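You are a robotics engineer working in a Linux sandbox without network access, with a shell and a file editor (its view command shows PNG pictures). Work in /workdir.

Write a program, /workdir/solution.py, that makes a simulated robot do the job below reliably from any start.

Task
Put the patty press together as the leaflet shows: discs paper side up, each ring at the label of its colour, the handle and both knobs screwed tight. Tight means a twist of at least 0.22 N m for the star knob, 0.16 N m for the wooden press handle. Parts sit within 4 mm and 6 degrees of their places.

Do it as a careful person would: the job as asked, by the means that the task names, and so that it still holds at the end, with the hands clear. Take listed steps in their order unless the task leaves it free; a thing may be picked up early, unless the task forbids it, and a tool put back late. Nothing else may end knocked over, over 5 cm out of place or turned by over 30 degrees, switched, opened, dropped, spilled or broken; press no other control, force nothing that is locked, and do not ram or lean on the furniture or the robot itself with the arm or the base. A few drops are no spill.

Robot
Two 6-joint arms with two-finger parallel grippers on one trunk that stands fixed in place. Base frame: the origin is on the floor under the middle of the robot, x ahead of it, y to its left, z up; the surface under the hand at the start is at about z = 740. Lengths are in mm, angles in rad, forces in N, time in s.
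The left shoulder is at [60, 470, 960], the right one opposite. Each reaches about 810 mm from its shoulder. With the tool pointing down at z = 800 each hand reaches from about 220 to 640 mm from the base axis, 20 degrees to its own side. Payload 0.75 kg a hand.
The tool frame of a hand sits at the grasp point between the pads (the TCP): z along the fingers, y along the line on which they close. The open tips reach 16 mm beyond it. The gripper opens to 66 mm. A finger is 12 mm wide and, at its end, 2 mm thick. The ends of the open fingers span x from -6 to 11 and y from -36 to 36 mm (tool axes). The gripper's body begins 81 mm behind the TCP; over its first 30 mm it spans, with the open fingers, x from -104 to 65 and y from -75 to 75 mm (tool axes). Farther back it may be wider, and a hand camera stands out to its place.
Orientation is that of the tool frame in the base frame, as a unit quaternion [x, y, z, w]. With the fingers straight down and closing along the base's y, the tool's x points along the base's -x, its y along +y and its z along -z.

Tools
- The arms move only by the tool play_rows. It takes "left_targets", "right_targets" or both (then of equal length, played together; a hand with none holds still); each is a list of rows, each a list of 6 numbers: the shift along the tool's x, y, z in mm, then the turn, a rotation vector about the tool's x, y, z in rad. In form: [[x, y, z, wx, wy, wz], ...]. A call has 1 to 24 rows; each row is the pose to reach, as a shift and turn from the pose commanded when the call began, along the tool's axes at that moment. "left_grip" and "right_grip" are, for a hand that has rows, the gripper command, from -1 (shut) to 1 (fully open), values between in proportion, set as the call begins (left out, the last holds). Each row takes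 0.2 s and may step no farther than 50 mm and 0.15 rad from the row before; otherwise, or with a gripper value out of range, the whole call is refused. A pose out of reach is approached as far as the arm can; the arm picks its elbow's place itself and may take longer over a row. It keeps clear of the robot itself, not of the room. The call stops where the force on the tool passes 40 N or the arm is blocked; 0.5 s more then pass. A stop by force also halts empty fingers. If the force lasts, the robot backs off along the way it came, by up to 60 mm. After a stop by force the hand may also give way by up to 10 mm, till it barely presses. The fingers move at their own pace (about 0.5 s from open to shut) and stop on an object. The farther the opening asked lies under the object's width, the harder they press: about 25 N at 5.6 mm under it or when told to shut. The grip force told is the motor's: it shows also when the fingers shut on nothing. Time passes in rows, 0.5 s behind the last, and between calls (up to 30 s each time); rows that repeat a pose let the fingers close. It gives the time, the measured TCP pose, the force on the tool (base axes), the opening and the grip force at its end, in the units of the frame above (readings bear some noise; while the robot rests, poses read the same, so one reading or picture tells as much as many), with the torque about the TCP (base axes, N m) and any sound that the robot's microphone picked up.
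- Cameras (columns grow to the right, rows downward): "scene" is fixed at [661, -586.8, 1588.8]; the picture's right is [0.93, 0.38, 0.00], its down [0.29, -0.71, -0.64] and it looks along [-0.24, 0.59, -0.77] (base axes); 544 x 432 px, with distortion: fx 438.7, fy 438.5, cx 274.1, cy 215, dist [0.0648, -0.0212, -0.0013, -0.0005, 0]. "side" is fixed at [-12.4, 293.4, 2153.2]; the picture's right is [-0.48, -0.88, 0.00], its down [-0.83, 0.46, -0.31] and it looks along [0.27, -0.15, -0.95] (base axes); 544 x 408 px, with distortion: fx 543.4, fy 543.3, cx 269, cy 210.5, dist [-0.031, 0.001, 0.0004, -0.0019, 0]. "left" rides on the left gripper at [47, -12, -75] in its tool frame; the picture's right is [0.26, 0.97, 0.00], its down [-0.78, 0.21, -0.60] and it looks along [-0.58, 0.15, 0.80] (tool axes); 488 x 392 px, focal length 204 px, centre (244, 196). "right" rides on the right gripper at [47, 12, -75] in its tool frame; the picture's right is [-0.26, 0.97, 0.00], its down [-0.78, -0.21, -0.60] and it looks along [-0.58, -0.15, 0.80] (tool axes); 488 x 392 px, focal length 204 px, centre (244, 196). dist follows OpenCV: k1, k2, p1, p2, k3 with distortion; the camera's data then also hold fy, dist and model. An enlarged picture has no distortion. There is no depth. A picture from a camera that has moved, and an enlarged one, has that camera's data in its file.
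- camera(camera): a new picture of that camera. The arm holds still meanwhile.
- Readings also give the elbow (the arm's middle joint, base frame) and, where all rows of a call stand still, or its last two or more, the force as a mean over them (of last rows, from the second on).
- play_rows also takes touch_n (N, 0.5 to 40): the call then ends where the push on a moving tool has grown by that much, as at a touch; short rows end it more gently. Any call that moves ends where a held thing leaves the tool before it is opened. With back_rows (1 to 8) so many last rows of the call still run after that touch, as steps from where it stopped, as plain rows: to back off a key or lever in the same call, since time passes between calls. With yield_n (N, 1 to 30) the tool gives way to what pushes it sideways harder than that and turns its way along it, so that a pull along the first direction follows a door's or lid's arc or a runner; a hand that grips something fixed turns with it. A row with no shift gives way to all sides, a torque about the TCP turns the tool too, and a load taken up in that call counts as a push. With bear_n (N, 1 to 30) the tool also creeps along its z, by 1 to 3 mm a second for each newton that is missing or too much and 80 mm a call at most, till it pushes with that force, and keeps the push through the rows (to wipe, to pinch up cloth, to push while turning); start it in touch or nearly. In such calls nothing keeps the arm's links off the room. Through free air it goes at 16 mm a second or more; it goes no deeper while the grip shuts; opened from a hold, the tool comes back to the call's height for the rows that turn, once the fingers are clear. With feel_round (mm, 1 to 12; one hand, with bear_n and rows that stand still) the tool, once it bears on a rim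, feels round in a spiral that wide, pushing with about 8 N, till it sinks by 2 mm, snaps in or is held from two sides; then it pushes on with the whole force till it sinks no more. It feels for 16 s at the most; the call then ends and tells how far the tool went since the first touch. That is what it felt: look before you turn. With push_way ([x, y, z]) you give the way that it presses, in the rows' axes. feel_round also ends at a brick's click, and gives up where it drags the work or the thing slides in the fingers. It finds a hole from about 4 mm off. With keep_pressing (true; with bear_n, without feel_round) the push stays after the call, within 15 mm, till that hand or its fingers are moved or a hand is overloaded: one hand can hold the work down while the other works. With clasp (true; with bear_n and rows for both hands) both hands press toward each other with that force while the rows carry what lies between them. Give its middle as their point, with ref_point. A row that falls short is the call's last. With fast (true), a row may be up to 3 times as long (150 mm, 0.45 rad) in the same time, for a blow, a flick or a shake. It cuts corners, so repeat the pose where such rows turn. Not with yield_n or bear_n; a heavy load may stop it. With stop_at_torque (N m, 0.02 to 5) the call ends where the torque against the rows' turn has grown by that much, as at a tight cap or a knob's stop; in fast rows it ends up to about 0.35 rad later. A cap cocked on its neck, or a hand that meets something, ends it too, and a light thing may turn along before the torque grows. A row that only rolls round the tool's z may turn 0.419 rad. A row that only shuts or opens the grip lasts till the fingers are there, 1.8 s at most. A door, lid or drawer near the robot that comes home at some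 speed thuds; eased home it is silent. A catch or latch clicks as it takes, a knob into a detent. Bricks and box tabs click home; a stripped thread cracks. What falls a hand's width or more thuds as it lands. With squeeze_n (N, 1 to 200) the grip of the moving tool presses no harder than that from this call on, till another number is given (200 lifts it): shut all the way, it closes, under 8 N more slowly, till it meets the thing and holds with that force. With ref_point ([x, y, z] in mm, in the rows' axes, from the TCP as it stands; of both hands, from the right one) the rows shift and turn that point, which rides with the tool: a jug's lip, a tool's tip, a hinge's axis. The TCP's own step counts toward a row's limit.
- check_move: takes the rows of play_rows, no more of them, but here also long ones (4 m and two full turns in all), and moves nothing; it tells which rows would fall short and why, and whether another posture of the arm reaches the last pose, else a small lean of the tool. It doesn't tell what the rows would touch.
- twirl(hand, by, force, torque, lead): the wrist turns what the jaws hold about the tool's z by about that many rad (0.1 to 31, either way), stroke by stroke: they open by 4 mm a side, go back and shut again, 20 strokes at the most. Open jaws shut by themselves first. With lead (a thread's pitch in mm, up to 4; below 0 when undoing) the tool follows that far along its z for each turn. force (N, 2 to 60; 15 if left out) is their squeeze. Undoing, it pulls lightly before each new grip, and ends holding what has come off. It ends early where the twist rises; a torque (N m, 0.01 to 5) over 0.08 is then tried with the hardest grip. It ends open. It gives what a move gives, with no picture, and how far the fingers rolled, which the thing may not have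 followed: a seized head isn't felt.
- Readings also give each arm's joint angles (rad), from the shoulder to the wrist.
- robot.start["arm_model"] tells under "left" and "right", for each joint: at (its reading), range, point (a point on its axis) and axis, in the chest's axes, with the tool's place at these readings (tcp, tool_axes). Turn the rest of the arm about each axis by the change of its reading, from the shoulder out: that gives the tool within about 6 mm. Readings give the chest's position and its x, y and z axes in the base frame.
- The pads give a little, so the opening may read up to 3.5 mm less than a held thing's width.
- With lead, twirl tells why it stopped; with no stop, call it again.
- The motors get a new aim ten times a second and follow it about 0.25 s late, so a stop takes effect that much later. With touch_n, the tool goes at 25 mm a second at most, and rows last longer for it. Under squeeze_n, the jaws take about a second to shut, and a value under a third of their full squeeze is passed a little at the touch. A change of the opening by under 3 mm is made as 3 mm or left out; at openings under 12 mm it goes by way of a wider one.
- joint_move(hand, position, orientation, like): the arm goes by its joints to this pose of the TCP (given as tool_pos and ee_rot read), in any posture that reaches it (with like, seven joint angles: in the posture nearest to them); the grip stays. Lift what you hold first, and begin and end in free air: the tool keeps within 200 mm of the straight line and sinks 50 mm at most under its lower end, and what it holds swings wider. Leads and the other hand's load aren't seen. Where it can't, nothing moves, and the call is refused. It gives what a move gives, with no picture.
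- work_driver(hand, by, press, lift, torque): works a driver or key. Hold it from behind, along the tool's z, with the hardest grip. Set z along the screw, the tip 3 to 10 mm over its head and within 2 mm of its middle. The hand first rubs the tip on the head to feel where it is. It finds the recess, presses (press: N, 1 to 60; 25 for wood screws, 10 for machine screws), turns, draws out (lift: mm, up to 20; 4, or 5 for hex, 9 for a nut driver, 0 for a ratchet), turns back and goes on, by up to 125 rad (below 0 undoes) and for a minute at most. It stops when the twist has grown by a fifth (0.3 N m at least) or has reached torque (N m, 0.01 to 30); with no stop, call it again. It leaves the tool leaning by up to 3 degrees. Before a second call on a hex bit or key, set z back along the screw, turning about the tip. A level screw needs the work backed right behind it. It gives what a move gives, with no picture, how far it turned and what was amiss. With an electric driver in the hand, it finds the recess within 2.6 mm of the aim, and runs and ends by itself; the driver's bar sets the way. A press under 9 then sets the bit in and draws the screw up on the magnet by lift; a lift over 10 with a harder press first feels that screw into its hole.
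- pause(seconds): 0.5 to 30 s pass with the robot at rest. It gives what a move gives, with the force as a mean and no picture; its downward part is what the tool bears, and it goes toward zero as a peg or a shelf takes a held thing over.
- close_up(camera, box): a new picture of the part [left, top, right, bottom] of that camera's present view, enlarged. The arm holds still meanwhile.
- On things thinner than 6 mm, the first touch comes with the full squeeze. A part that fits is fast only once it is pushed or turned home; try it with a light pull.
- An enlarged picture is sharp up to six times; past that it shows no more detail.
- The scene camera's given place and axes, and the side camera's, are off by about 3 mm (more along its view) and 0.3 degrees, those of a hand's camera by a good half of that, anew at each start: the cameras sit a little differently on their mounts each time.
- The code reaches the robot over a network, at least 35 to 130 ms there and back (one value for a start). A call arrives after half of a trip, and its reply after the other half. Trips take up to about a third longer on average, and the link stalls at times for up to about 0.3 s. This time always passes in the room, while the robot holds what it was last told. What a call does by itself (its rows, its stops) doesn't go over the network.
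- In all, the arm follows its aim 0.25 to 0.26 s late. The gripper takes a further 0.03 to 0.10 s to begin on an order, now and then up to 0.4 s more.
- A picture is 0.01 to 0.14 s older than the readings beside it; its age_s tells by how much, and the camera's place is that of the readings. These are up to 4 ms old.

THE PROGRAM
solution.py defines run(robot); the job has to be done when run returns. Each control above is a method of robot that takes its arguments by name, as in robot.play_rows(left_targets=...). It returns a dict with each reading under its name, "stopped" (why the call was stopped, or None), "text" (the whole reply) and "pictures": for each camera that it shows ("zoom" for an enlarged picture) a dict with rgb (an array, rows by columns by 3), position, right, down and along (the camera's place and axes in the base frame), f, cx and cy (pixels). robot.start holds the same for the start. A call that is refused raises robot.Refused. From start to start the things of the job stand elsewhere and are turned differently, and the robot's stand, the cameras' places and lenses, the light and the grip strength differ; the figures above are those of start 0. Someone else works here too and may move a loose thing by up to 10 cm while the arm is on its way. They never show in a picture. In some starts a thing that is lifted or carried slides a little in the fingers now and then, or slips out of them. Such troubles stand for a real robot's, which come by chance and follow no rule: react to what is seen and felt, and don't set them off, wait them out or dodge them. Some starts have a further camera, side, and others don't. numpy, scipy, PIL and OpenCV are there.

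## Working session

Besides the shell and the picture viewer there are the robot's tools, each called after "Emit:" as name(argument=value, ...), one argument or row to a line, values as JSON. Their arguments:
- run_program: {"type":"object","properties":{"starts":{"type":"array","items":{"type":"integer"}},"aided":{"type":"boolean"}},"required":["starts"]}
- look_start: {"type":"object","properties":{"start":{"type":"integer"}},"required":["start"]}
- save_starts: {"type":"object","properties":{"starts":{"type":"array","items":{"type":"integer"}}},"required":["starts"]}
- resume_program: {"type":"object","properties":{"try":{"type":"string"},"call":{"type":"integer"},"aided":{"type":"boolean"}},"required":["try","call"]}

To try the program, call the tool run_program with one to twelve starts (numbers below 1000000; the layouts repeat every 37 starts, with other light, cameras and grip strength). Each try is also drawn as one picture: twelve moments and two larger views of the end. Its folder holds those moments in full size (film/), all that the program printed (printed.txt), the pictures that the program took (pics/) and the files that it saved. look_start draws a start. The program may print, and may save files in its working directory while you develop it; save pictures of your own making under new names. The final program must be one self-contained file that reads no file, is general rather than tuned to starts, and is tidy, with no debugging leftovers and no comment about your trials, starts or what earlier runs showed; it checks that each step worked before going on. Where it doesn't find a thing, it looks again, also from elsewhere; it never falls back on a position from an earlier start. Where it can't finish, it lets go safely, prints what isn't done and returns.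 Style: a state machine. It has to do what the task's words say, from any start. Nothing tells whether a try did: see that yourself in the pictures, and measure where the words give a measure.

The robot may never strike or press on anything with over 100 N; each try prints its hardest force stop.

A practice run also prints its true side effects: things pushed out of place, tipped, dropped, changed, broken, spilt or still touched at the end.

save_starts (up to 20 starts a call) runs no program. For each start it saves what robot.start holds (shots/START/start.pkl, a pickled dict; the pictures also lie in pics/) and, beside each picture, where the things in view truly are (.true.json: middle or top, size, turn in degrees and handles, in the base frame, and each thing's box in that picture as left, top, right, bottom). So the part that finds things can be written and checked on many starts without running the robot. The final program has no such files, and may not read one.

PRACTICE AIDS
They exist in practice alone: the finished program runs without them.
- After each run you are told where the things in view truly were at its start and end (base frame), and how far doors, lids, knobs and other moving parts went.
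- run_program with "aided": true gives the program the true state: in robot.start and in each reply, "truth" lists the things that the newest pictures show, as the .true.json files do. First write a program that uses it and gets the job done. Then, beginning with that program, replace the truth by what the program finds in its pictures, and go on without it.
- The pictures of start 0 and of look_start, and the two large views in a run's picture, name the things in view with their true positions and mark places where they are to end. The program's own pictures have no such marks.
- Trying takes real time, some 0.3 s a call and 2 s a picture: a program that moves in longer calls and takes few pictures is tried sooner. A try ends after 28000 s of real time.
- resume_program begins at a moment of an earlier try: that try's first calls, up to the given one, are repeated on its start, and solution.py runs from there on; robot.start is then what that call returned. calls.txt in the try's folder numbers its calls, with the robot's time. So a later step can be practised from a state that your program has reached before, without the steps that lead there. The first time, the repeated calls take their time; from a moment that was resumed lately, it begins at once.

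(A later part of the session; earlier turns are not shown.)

```bash
cd /workdir; grep -c DROP runs/031*/notes.txt | tr '\n' ' '; echo; for s in 9 11 38; do echo "=== $s"; tac runs/031_start$s/notes.txt | sed '/DROP/q' | tac | grep -v "track_base" | cut -c1-130 | head -24; done
```

```text
runs/031_start11/notes.txt:2 runs/031_start12/notes.txt:4 runs/031_start13/notes.txt:3 runs/031_start16/notes.txt:4 runs/031_start19/notes.txt:2 runs/031_start37/notes.txt:1 runs/031_start38/notes.txt:2 runs/031_start39/notes.txt:4 runs/031_start4/notes.txt:3 runs/031_start5/notes.txt:3 runs/031_start6/notes.txt:4 runs/031_start9/notes.txt:1 
=== 9
   DROP travel follower [425.3  12.3 809.6] [-145.   -98.1   55.6]
   TROUBLE the held thing left the tool
[812] recover follower at  t=868 cpu=74 real=1488
[823] choose follower at  t=878 cpu=76 real=1503
[823] inspect follower at  t=878 cpu=76 real=1503
      base err [-1.7 -0.4  0. ] tilt 0 
   fit136 find_on_press follower sup 0.54 n 51 [ 0.3 -1.   6.4  1.3 -0.4 -0.9]
   fit137 find_on_press follower sup 0.46 n 64 [ 0.4  1.   1.6 -0.6  0.6  0.5]
   fit138 find_on_press follower sup 0.48 n 79 [-0.8 -0.1  1.3  0.2  0.5 -0. ]
   fit139 find_on_press follower sup 0.52 n 66 [-4.8 -0.4  0.7  0.2  3.8 -0.4]
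   fit140 find_on_press follower sup 0.62 n 63 [-2.7  2.7  1.7 -2.   5.4  1.7]
   fit141 find_on_press follower sup 0.56 n 54 [-0.3 -0.3  0.9  1.4 -1.3 -0.3]
   fit142 find_on_press follower sup 0.52 n 77 [-1.2  2.   3.6 -0.8 -0.1  0.3]
   fit143 find_on_press follower sup 0.54 n 58 [ 0.1 -1.   1.  -1.4  2.   0.4]
   fit144 find_on_press follower sup 0.57 n 66 [-1.6 -0.4  0.9 -0.3 -2.6 -0.5]
   fit145 find_on_press follower sup 0.54 n 82 [-2.4  0.2  3.9 -0.   0.   0.1]
   fit146 find_on_press follower sup 0.45 n 49 [ 0.2  3.6 -1.5  1.1  0.9  0.6]
      base err [-2.  -0.5  0. ] tilt 0 
   fit149 find_on_press follower sup 0.43 n 66 [-1.4 -2.5 -0.2  0.1  0.2 -0.2]
   fit150 find_on_press follower sup 0.48 n 90 [-1.8 -0.2  2.9 -0.4 -0.3 -0. ]
   fit151 find_on_press follower sup 0.47 n 101 [-1.9 -0.1  2.6 -0.1 -0.3 -0. ]
   fit152 find_on_press follower sup 0.31 n 51 [-1.4  3.6 -1.8  1.7  1.1  0.1]
   fit153 find_on_press follower sup 0.25 n 50 [ 2.7  2.4  2.1  0.5 -1.3  0. ]
   fit154 find_on_press follower sup 0.47 n 102 [ 0.8  0.5  3.6  0.6 -4.9  0. ]
=== 11
   DROP travel follower [526.2  74.6 888. ] [-133.5   45.6  134. ]
   SOUND 781 heard: thud
   TROUBLE the held thing left the tool
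[783] recover follower at  t=830 cpu=73 real=1459
[793] choose follower at  t=838 cpu=76 real=1473
[793] inspect follower at  t=838 cpu=76 real=1473
      base err [ 2.5 -4.1  0. ] tilt 0 
   fit147 find_on_press follower sup 0.20 n 19 [ 1.3  1.  -4.8  0.1  0.2  1.1]
   fit148 find_on_press follower sup 0.42 n 42 [-0.9  1.2 -0.7  0.6  1.3  0. ]
   fit149 find_on_press follower sup 0.31 n 53 [ 3.9  1.9  2.6 -0.4  2.   1.3]
   fit150 find_on_press follower sup 0.35 n 64 [ 0.8  7.5  2.1  4.3 -2.2  1.3]
   fit151 find_on_press follower sup 0.37 n 69 [ 4.1 -2.1  2.8  1.1 -3.8  0.9]
   fit152 find_on_press follower sup 0.41 n 64 [2.2 3.4 3.1 0.8 0.5 1. ]
   fit153 find_on_press follower sup 0.35 n 63 [-0.6 -2.   3.6  1.2  2.4  0.1]
   fit154 find_on_press follower sup 0.59 n 79 [-1.9  3.   2.4 -0.2 -0.3  0. ]
   fit155 find_on_press follower sup 0.38 n 48 [ 1.2  2.9 -0.   1.2  1.7  0.6]
   fit156 find_on_press follower sup 0.38 n 69 [ 2.7 -1.2  1.   0.3  3.8  0.7]
   fit157 find_on_press follower sup 0.37 n 76 [3.1 1.6 1.8 0.4 0.9 1.2]
   fit159 confirmed spring sup 0.35 n 88 [  4.5  -0.2  -2.4 -11.2  -6.3   0.1]
   fit160 confirmed spring sup 0.37 n 90 [-1.7 -4.1  1.4  9.6  8.4 -0.3]
      base err [ 3.  -3.8  0. ] tilt 0 
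   fit162 find_on_press follower sup 0.36 n 54 [-0.6 -3.3  0.3 -0.1  0.7 -0.2]
   fit163 find_on_press follower sup 0.35 n 73 [ 0.2  1.6  4.5 -0.3 -0.4  0.1]
   fit164 find_on_press follower sup 0.49 n 110 [-2.7 -1.1  0.1 -1.6  0.7  0.1]
=== 38
   DROP lift sleeve [ 390.9 -286.   771.1] [240.8 -46.7  17.1]
   TROUBLE the held thing left the tool
[724] recover sleeve on th t=790 cpu=70 real=1358
   fit143 confirmed sleeve sup 0.87 n 151 [-0.8  1.   1.3 -0.  -0.1  0. ]
[736] choose sleeve on th t=799 cpu=72 real=1373
[736] inspect sleeve on th t=799 cpu=72 real=1373
      base err [-12.3   4.5   0. ] tilt 0 
   fit145 find_on_press sleeve sup 0.47 n 36 [-5.2  3.1 -3.9  0.3 -0.3  1.1]
   fit146 find_on_press sleeve sup 0.55 n 34 [-5.   3.4 -1.4 -0.  -0.1  0.3]
   fit147 find_on_press sleeve sup 0.54 n 32 [-5.1  3.1 -1.9  0.1  0.   1.3]
   fit148 find_on_press sleeve sup 0.88 n 35 [-4.7  3.5  5.3 -0.4  0.3  0.8]
   fit149 find_on_press sleeve sup 0.90 n 36 [-4.8  3.3 -1.3  0.1 -0.2  1.3]
   fit150 find_on_press sleeve sup 0.57 n 41 [-4.9  2.6 -0.3 -0.4 -0.7  0.7]
   fit151 find_on_press sleeve sup 0.25 n 18 [-4.8  2.9 -2.1 -0.4 -0.6  1.5]
   fit152 find_on_press sleeve sup 0.08 n 8 [ 0.2  0.2  3.2 -0.1 -0.  -0. ]
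   fit153 find_on_press sleeve sup 0.25 n 12 [-0.9  0.8  1.2 -0.1 -0.3  0.9]
   fit154 find_on_press sleeve sup 0.60 n 15 [ 0.4 -0.6 -2.1 -0.1  0.3 -0.8]
   fit155 find_on_press sleeve sup 0.50 n 20 [ 0.8 -2.1 -1.3  0.1  2.  -0.8]
   fit156 find_on_press sleeve sup 0.26 n 25 [-1.4 -0.8 -2.9 -0.7 -2.8  1.4]
   fit157 find_on_press sleeve sup 0.34 n 41 [-1.1 -0.4  4.2  4.6 -0.6  1.1]
   fit158 find_on_press sleeve sup 0.33 n 32 [-0.   2.9  0.6 -2.2 -2.3  0.6]
   fit159 find_on_press sleeve sup 0.33 n 4 [-0.8 -1.6 -3.9 -0.  -1.9  1.3]
   fit160 find_on_press sleeve sup 0.92 n 47 [-4.   2.7  1.  -4.5 10.   1.5]
   fit161 find_on_press sleeve sup 0.95 n 38 [-1.8 -2.4 -2.9 -1.9  0.5 -0.7]
```

```bash
cd /workdir && ls && wc -l src/* && cat mk && cat tmp/drop.py
```

```text
__pycache__
brief
dev.py
exp
mk
mkexp
pics
py
runs
shots
solution.py
src
start0
sub.py
tmp
tools_montage.py
   113 src/a_geom.py
   113 src/b_shapes.py
   181 src/c_fit.py
   201 src/d_parts.py
    56 src/e_kin.py
   318 src/f_hand.py
   133 src/g_find.py
   341 src/h_world.py
   312 src/i_plan.py
   502 src/j_job.py
  2270 total
#!/bin/bash
# mk            -> final file;  mk spy [extra files] -> with logging;  mk resume RUN CALL [extra files]
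cd /workdir; cat src/[a-y]_*.py > solution.py
if [ "$1" = spy ]; then shift; cat exp/spy.py "$@" >> solution.py; fi
if [ "$1" = resume ]; then cat exp/spy.py "${@:4}" >> solution.py
python3 - "$2" "$3" >> solution.py <<'P'
import pickle,sys
L=pickle.load(open('runs/'+sys.argv[1]+'/log.pkl','rb')); n=int(sys.argv[2])
print('RESUME=pickle.loads(%r)'%pickle.dumps((L['snaps'][n],{k:v for k,v in L['start'].items() if k!='truth'},n)))
P
fi
python3 -m py_compile solution.py

import zlib
DROPS={}
def plan_drops():
    if not DROPS:
        rng=np.random.default_rng(zlib.crc32(repr(SPY.start['left_tool_pos']).encode())+SEED); DROPS['rng']=rng
        for k in rng.choice(17,COUNT,replace=False,p=WEIGHTS/WEIGHTS.sum()): DROPS[int(k)]=str(rng.choice(['lift','travel','travel','over','lineup']))
        note('   drops',{k:v for k,v in DROPS.items() if k!='rng'})
    return DROPS.get(JOB.world.slots.index(JOB.slot)) if JOB.held is not None else None
def drop(hand):
    T=hand.T@JOB.held; note('   DROP',DROPS.pop(JOB.world.slots.index(JOB.slot)),JOB.thing.kind.name,T[:3,3],rel(T))
    hand.grip(min(66,hand.width+8)); hand.grip(0); hand.relax()
    raise Stopped('the held thing left the tool')
_follow=Hand.follow
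def follow(s,postures,**o):
    phase=SPY.tag.startswith('carry') and plan_drops()
    if phase=='travel' or (phase=='over' and JOB.move.spot is None):
        _follow(s,postures[:1+int(len(postures)*(1 if phase=='over' else DROPS['rng'].uniform(.1,.9)))],**o); drop(s)
    return _follow(s,postures,**o)
Hand.follow=follow
_glide=Hand.glide
def glide(s,*stops):
    _glide(s,*stops)
    if JOB.slot and (SPY.tag[:5],plan_drops()) in(('grasp','lift'),('inser','lineup')): drop(s)
Hand.glide=glide
SEED,COUNT=1,4
WEIGHTS=np.array([1.,1,1,.7,.7,.7,.7,.7,.7,.8,.8,2,1.5,.8,.8,1,1])
```

```bash
cd /workdir && cat src/a_geom.py src/b_shapes.py src/c_fit.py
```

```text
import functools
import itertools
import math
from collections import Counter
from dataclasses import dataclass
from enum import Enum, auto

import cv2
import numpy as np
from scipy.spatial.transform import Rotation

# ---------------------------------------------------------------------------
# Poses: 4 x 4 matrices, in mm
# ---------------------------------------------------------------------------

EX, EY, UP = np.eye(3)
DEG = math.pi / 180
norm = np.linalg.norm


def unit(v):
    return v / np.maximum(norm(v, axis=-1, keepdims=True), 1e-12)


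def rot(vector):
    return cv2.Rodrigues(np.asarray(vector, float))[0]


def rotvec(R):
    return Rotation.from_matrix(R).as_rotvec()


def pose(position=(0, 0, 0), R=None):
    T = np.eye(4)
    T[:3, 3] = position
    if R is not None:
        T[:3, :3] = R
    return T


def inv(T):
    return pose(-T[:3, :3].T @ T[:3, 3], T[:3, :3].T)


def apply(T, points):
    return np.asarray(points, float) @ T[:3, :3].T + T[:3, 3]


def shifted(T, shift):
    return pose(T[:3, 3] + shift, T[:3, :3])


def turned(T, vector, pivot):
    R = rot(vector)
    return pose(pivot + R @ (T[:3, 3] - pivot), R @ T[:3, :3])


def change(A, B):
    """The shift and the turn, as six numbers, that take pose A to pose B."""
    return np.r_[B[:3, 3] - A[:3, 3], rotvec(B[:3, :3] @ A[:3, :3].T)]


def changed(T, step):
    return pose(T[:3, 3] + step[:3], rot(step[3:]) @ T[:3, :3])


def between(A, B, share):
    return changed(A, share * change(A, B))


def apart(A, B):
    """Distance and angle between two poses."""
    return norm(change(A, B).reshape(2, 3), axis=1)


def lever(arm):
    """Maps a small shift and turn of a body at one point to those at a point that lies at arm from it."""
    M = np.eye(6)
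    M[:3, 3:] = np.cross(arm, np.eye(3))
    return M


def scatter(side, height, tilt, yaw):
    """A covariance of shift and turn from its standard deviations."""
    return np.diag(np.square([side, side, height, tilt, tilt, yaw]))


def swing(a, b):
    """The smallest turn that takes direction a to direction b."""
    axis = np.cross(a, b)
    return unit(axis) * math.atan2(norm(axis), a @ b)


def wrap(angle):
    return (angle + math.pi) % (2 * math.pi) - math.pi


def heading(v):
    return math.atan2(v[1], v[0])


def level(angle):
    return np.array([math.cos(angle), math.sin(angle), 0.0])


def upright(position, yaw=0.0):
    return pose(position, rot(yaw * UP))


def pointing(yaw, lean=0.0):
    """Tool axes with the camera looking toward yaw and the fingers leaning out that way."""
    return rot(yaw * UP) @ rot(-lean * EY) @ np.diag([-1.0, 1.0, -1.0])


# ---------------------------------------------------------------------------
# Shapes: solids that hide things, and edges that pictures show
# ---------------------------------------------------------------------------

class Shape:
    def __init__(self):
        self.tubes, self.boxes, self.wires, self.flanks, self.rows = [], [], [], [], []

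    def edge(self, points, tangents, across, tint=None, weight=1.0):
        """Edge points; tint is the change of colour that is expected along `across`."""
        points = np.asarray(points, float)
        parts = [points, tangents, across, (0, 0, 0) if tint is None else tint]
        self.rows.append(np.hstack([np.broadcast_to(p, points.shape) for p in parts]
                                   + [np.full((len(points), 1), weight)]))
        return self

    def line(self, a, b, across, spacing=3.0, **how):
        a, b = np.array(a, float), np.array(b, float)
        count = max(2, int(norm(b - a) / spacing))
        share = (np.arange(count)[:, None] + 1) / (count + 1)
        return self.edge(a + share * (b - a), unit(b - a), across, **how)

    def rectangle(self, x0, x1, y0, y1, z, **how):
        self.line((x0, y0, z), (x1, y0, z), -EY, **how).line((x0, y1, z), (x1, y1, z), EY, **how)
        return self.line((x0, y0, z), (x0, y1, z), -EX, **how).line((x1, y0, z), (x1, y1, z), EX, **how)

    def circle(self, radius, z, x=0.0, count=72, **how):
        angle = np.arange(count) * 2 * math.pi / count
        out = np.stack([np.cos(angle), np.sin(angle), 0 * angle], 1)
        return self.edge(radius * out + (x, 0, z), np.cross(UP, out), out, **how)

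    def flank(self, r0, z0, r1, z1, x=0.0, spacing=2.0, tint=(0, 0, 0), weight=1.0):
        """The outline of a cone or cylinder, which depends on where it is seen from."""
        count = max(1, int(math.hypot(z1 - z0, r1 - r0) / spacing))
        for share in (np.arange(count) + 0.5) / count:
            self.flanks.append((x, r0 + share * (r1 - r0), z0 + share * (z1 - z0),
                                (r1 - r0) / (z1 - z0), *tint, weight))
        return self

    def tube(self, inner, outer, z0, z1, x=0.0):
        self.tubes.append((x, inner, outer, z0, z1))
        return self

    def box(self, low, high):
        self.boxes.append((np.array(low, float), np.array(high, float)))
        return self

    def wire(self, path, radius, twist):
        """A six-sided wire along a path; returns the corners of its section at each point."""
        normal, angles, corners = np.cross(path[1] - path[0], UP), twist + np.arange(6)[:, None] * 60 * DEG, []
        for point, tangent in zip(path, unit(np.gradient(path, axis=0))):
            normal = unit(normal - tangent * (normal @ tangent))
            corners.append(point + radius * (np.cos(angles) * normal + np.sin(angles) * np.cross(tangent, normal)))
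        self.wires.append((np.vstack(np.linspace(path[:-1], path[1:], 3, endpoint=False)), radius, np.vstack(corners)))
        return np.array(corners)

    def edges(self, eye):
        """Rows of point, tangent, across, tint and weight, as seen from eye."""
        rows = list(self.rows)
        if self.flanks:
            flanks = np.array(self.flanks)
            x, radius, z, slope = flanks.T[:4]
            middle = np.stack([x, 0 * x, z], 1)
            sight = eye - middle
            cosine = (radius + slope * sight[:, 2]) / np.maximum(norm(sight[:, :2], axis=1), 1e-6)
            for sign in (1, -1):
                angle = np.arctan2(sight[:, 1], sight[:, 0]) + sign * np.arccos(np.clip(cosine, -1, 1))
                out = np.stack([np.cos(angle), np.sin(angle), 0 * angle], 1)
                rows.append(np.hstack([middle + radius[:, None] * out, unit(slope[:, None] * out + UP),
                                       out, flanks[:, 4:]])[np.abs(cosine) < 0.95])
        return np.vstack(rows)

    def hides(self, points, eye, margin=-0.3):
        """Which points lie behind the shape, grown by margin (all in its own frame)."""
        ray = eye - points
        ray = np.where(np.abs(ray) < 1e-9, 1e-9, ray)
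        hidden = np.zeros(len(points), bool)
        for low, high in self.boxes:
            a, b = (low - margin - points) / ray, (high + margin - points) / ray
            hidden |= np.minimum(np.maximum(a, b).min(1), 1) > np.maximum(np.minimum(a, b).max(1), 0)
        for core, radius, _ in self.wires:
            ahead = unit(ray) @ core.T - (unit(ray) * points).sum(1, keepdims=True)
            square = (points ** 2).sum(1, keepdims=True) - 2 * points @ core.T + (core ** 2).sum(1)
            hidden |= ((ahead > 0) & (square - ahead ** 2 < (radius + 0.15 + margin) ** 2)).any(1)
        square = (ray[:, :2] ** 2).sum(1)
        for x, inner, outer, z0, z1 in self.tubes:
            off = points[:, :2] - (x, 0)
            nearest = -(off * ray[:, :2]).sum(1) / square
            miss = (off ** 2).sum(1) - nearest ** 2 * square
            half = np.sqrt(np.maximum((outer + margin) ** 2 - miss, 0) / square)
            bore = np.sqrt(np.maximum(max(inner - margin, 0) ** 2 * (inner > 0) - miss, 0) / square)
            a, b = (z0 - margin - points[:, 2]) / ray[:, 2], (z1 + margin - points[:, 2]) / ray[:, 2]
            enter = np.maximum(np.maximum(np.minimum(a, b), nearest - half), 0)
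            leave = np.minimum(np.minimum(np.maximum(a, b), nearest + half), 1)
            hidden |= (leave > enter) & ((enter < nearest - bore) | (leave > nearest + bore))
        return hidden

    def skin(self, spacing):
        """Points all over the surface."""
        def steps(low, high):
            return np.linspace(low, high, max(2, math.ceil((high - low) / spacing) + 1))

        points = [corners for _, _, corners in self.wires]
        for low, high in self.boxes:
            grid = np.stack(np.meshgrid(*map(steps, low, high)), -1).reshape(-1, 3)
            points.append(grid[((grid == low) | (grid == high)).any(1)])
        for x, inner, outer, z0, z1 in self.tubes:
            ends = [(radius, z) for radius in steps(inner, outer)[:-1] for z in (z0, z1)]
            for radius, z in ends + [(outer, z) for z in steps(z0, z1)]:
                angle = steps(0, 2 * math.pi * radius)[1:] / max(radius, 1e-6)
                points.append(np.stack([x + radius * np.cos(angle), radius * np.sin(angle), z + 0 * angle], 1))
        return np.vstack(points)

# ---------------------------------------------------------------------------
# Fitting a shape to pictures
# ---------------------------------------------------------------------------

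class Picture:
    """A picture of a hand's camera; `place` is the camera's pose in the frame that fits are made in."""

    def __init__(self, data, place):
        self.f, self.middle = float(data["f"]), np.array([data["cx"], data["cy"]], float) - 0.5
        self.rgb, self.place = np.ascontiguousarray(data["rgb"]), place
        self.size = np.array(self.rgb.shape[1::-1])
        self.smooth = cv2.GaussianBlur(self.rgb.astype(np.float32), (0, 0), 0.7)
        self.covered = np.zeros(self.rgb.shape[:2], np.uint8)

    def table(self):
        """The colour of the blue table top in this picture's light."""
        colours = self.smooth[::4, ::4][self.covered[::4, ::4] == 0] + 4
        blue = (colours[:, 2] > 1.17 * colours[:, 0]) & (colours[:, 1] > 1.08 * colours[:, 0]) & (colours[:, 2] > 40)
        return np.median(colours[blue], axis=0) if blue.sum() > 50 else np.array([85.0, 108.0, 125.0])

    def project(self, points):
        local = apply(inv(self.place), points)
        return self.middle + self.f * local[..., :2] / np.maximum(local[..., 2:], 1e-3)

    def rays(self, pixels):
        flat = (np.asarray(pixels, float) - self.middle) / self.f
        return np.concatenate([flat, np.ones_like(flat[..., :1])], -1) @ self.place[:3, :3].T

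    def shows(self, pixels, border=3):
        inside = ((pixels >= border) & (pixels <= self.size - 1 - border)).all(-1)
        spot = np.clip(np.round(pixels), 0, self.size - 1).astype(int)
        return inside & (self.covered[spot[..., 1], spot[..., 0]] == 0)

    def sample(self, pixels, image=None):
        pixels = np.clip(pixels, -1e4, 1e4).astype(np.float32)
        return cv2.remap(self.smooth if image is None else image, pixels[..., 0], pixels[..., 1],
                         cv2.INTER_LINEAR, borderMode=cv2.BORDER_REPLICATE)

    def cover(self, points):
        """Masks what lies behind the convex hull of points."""
        points = points[(points - self.place[:3, 3]) @ self.place[:3, 2] > 2]
        if len(points):
            corners = np.clip(self.project(points), -8000, 8000).astype(np.int32)
            cv2.fillConvexPoly(self.covered, cv2.convexHull(corners), 1)


class Outline:
    """The edge points of a shape that one picture can show, with their directions in the picture."""

    def __init__(self, picture, shape, T, others=()):
        eye = picture.place[:3, 3]
        own_eye = apply(inv(T), eye)
        rows = shape.edges(own_eye)
        points = apply(T, rows[:, :3])
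        keep = ~shape.hides(rows[:, :3], own_eye)
        self.whole = rows[keep, 12].sum()
        keep &= picture.shows(picture.project(points)) & ((points - eye) @ picture.place[:3, 2] > 15)
        for other, place, margin in others:
            back = inv(place)
            keep &= ~other.hides(apply(back, points), apply(back, eye), margin)
        rows, points = rows[keep], points[keep]
        self.picture, self.local, self.tint, self.weight = picture, rows[:, :3], rows[:, 9:12], rows[:, 12]
        self.pixels = picture.project(points)
        self.along = unit(picture.project(points + 0.1 * rows[:, 3:6] @ T[:3, :3].T) - self.pixels)
        normal = self.along[:, ::-1] * (1, -1)
        outward = picture.project(points + 0.1 * rows[:, 6:9] @ T[:3, :3].T) - self.pixels
        self.normal = normal * np.where((normal * outward).sum(1) < 0, -1, 1)[:, None]

    def contrast(self, rise):
        """How well changes of colour per pixel, a row for each point, suit its edge."""
        size = norm(rise, axis=-1)
        tinted = np.abs(self.tint).sum(1) > 0
        wanted = np.einsum("nsc,nc->ns", rise, self.tint)
        return size, np.where(tinted[:, None], np.clip(3 * wanted, 0, size), size)

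    def candidates(self, reach, most=4):
        """Offsets along the normals at which the picture has edges, and the edges' worth."""
        steps = np.arange(-reach - 1.5, reach + 1.6, 0.5)
        spots = self.pixels[:, None] + steps[:, None] * self.normal[:, None]
        profile = sum(self.picture.sample(spots + k * self.along[:, None]) for k in (-1.5, -0.5, 0.5, 1.5)) / 4
        size, suits = self.contrast(profile[:, 2:] - profile[:, :-2])
        before, here, after = size[:, :-2], size[:, 1:-1], size[:, 2:]
        peak = (here >= before) & (here > after) & self.picture.shows(spots[:, 2:-2], 1)
        worth = np.where(peak, np.maximum(suits[:, 1:-1] - 1.5, 0), 0)
        worth = worth / (worth + 6) * (0.25 + 0.75 * here / np.maximum(here, cv2.dilate(here, np.ones((1, 13))) + 1e-6))
        offset = steps[2:-2] + 0.25 * (before - after) / np.minimum(before - 2 * here + after, -1e-6)
        best = np.argsort(-worth * np.exp(-(steps[2:-2] / (1.5 * reach)) ** 2), axis=1)[:, :most]
        return np.take_along_axis(offset, best, 1), np.take_along_axis(worth, best, 1)

    def slopes(self, T):
        """Change of each point's offset per shift and turn of the shape."""
        points = apply(T, self.local)
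        axes = self.picture.place[:3, :3]
        local = (points - self.picture.place[:3, 3]) @ axes
        depth = local[:, 2:]
        grad = np.hstack([self.normal, -(self.normal * local[:, :2]).sum(1, keepdims=True) / depth])
        grad = (self.picture.f * grad / depth) @ axes.T
        return np.hstack([grad, np.cross(points - T[:3, 3], grad)])


@dataclass
class Fit:
    """A pose with the covariance of its shift and turn."""
    T: np.ndarray
    spread: np.ndarray
    support: float = 0.0    # share of the edge points in view that lie on an edge of the picture
    count: float = 0.0      # number of those
    shown: float = 0.0      # share of the edge points that are in view
    weakest: float = 0.0    # the support among the points that pin it in the level direction that has least
    moved: np.ndarray = None    # shift and turn from the prior

    @property
    def score(self):
        return min(self.support, self.weakest + 0.15)


DAMPING = np.diag([0, 0, 0, 1500, 1500, 1500])


def refine(pictures, shape, prior, start=None, others=(), reach=6.0):
    """Moves the shape from start (else from the prior fit) till its edges lie on the pictures' edges."""
    stiffness = np.linalg.inv(prior.spread)
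    T = prior.T if start is None else start
    widest = min(p.f for p in pictures)
    for wide in [w for w in (reach, reach / 2, reach / 4) if w > 2.5] + [2.5, 2.0]:
        outlines = [o for o in (Outline(p, shape, T, others) for p in pictures) if len(o.local)]
        if sum(len(o.local) for o in outlines) < 8:
            return Fit(prior.T, prior.spread)
        scales = [(o.picture.f / widest if wide > 2.5 else 1.0) for o in outlines]
        found = [o.candidates(round(2 * wide * s) / 2) for o, s in zip(outlines, scales)]
        for blur in (0.6, 0.45, 0.35, 0.3):
            normal, pull = stiffness.copy(), -stiffness @ change(prior.T, T)
            met = []
            for outline, scale, (offset, worth) in zip(outlines, scales, found):
                moved = ((outline.picture.project(apply(T, outline.local)) - outline.pixels) * outline.normal).sum(1)
                miss = offset - moved[:, None]
                width = blur * wide * scale
                belief = worth * np.exp(-0.5 * (miss / width) ** 2)
                share = belief / (belief.sum(1, keepdims=True) + 0.15) * outline.weight[:, None]
                slopes = outline.slopes(T)
                noise = 4 * width ** 2
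                normal += (slopes * share.sum(1)[:, None]).T @ slopes / noise
                pull += slopes.T @ (share * miss).sum(1) / noise
                met.append(belief.max(1) > 0.08)
            T = changed(T, np.linalg.solve(normal + DAMPING, pull))
    met, weights = np.concatenate(met), np.concatenate([o.weight for o in outlines])
    pins = unit(np.vstack([o.slopes(T)[:, :2] for o in outlines]))
    shares = np.linalg.eigvals(np.linalg.solve((pins.T * weights) @ pins + np.eye(2), (pins.T * weights * met) @ pins))
    return Fit(T, np.linalg.inv(normal), weights @ met / weights.sum(), weights @ met,
               weights.sum() / sum(o.whole for o in outlines), shares.real.min(), change(prior.T, T))


def sweep(picture, shape, starts, reach, others=(), most=3):
    """Slides each start's outline over the picture and returns the best placed poses."""
    rises = [cv2.Sobel(picture.smooth, cv2.CV_32F, *d, scale=0.125) for d in ((1, 0), (0, 1))]
    stride = max(1.5, reach / 14)
    rises = [cv2.GaussianBlur(r, (0, 0), stride / 2) * (0.5 + stride / 2) for r in rises]
    steps = np.arange(-reach, reach + 0.1, stride)
    shifts = np.stack(np.meshgrid(steps, steps), -1).reshape(-1, 2)
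    found = []
    for T in starts:
        outline = Outline(picture, shape, T, others)
        if len(outline.local) < 8:
            continue
        every = slice(None, None, len(outline.local) // 160 + 1)
        outline.tint, weight, normal = outline.tint[every], outline.weight[every], outline.normal[every]
        spots = outline.pixels[every, None] + shifts
        across = sum(picture.sample(spots, r) * normal[:, None, k, None] for k, r in enumerate(rises))
        suits = outline.contrast(across)[1]
        worth = np.where(picture.shows(spots, 1), suits / (suits + 8), 0.15)
        score = (weight @ worth / weight.sum()).reshape(len(steps), -1)
        score = (score * (score >= cv2.dilate(score, np.ones((5, 5))))).ravel()
        middle = outline.pixels.mean(0)
        for k in np.argsort(-score)[:most]:
            turn = swing(*unit(picture.rays([middle, middle + shifts[k]])))
            found.append((score[k], turned(T, turn, picture.place[:3, 3])))
    found.sort(key=lambda f: -f[0])
    return [T for _, T in found[:most]]
```

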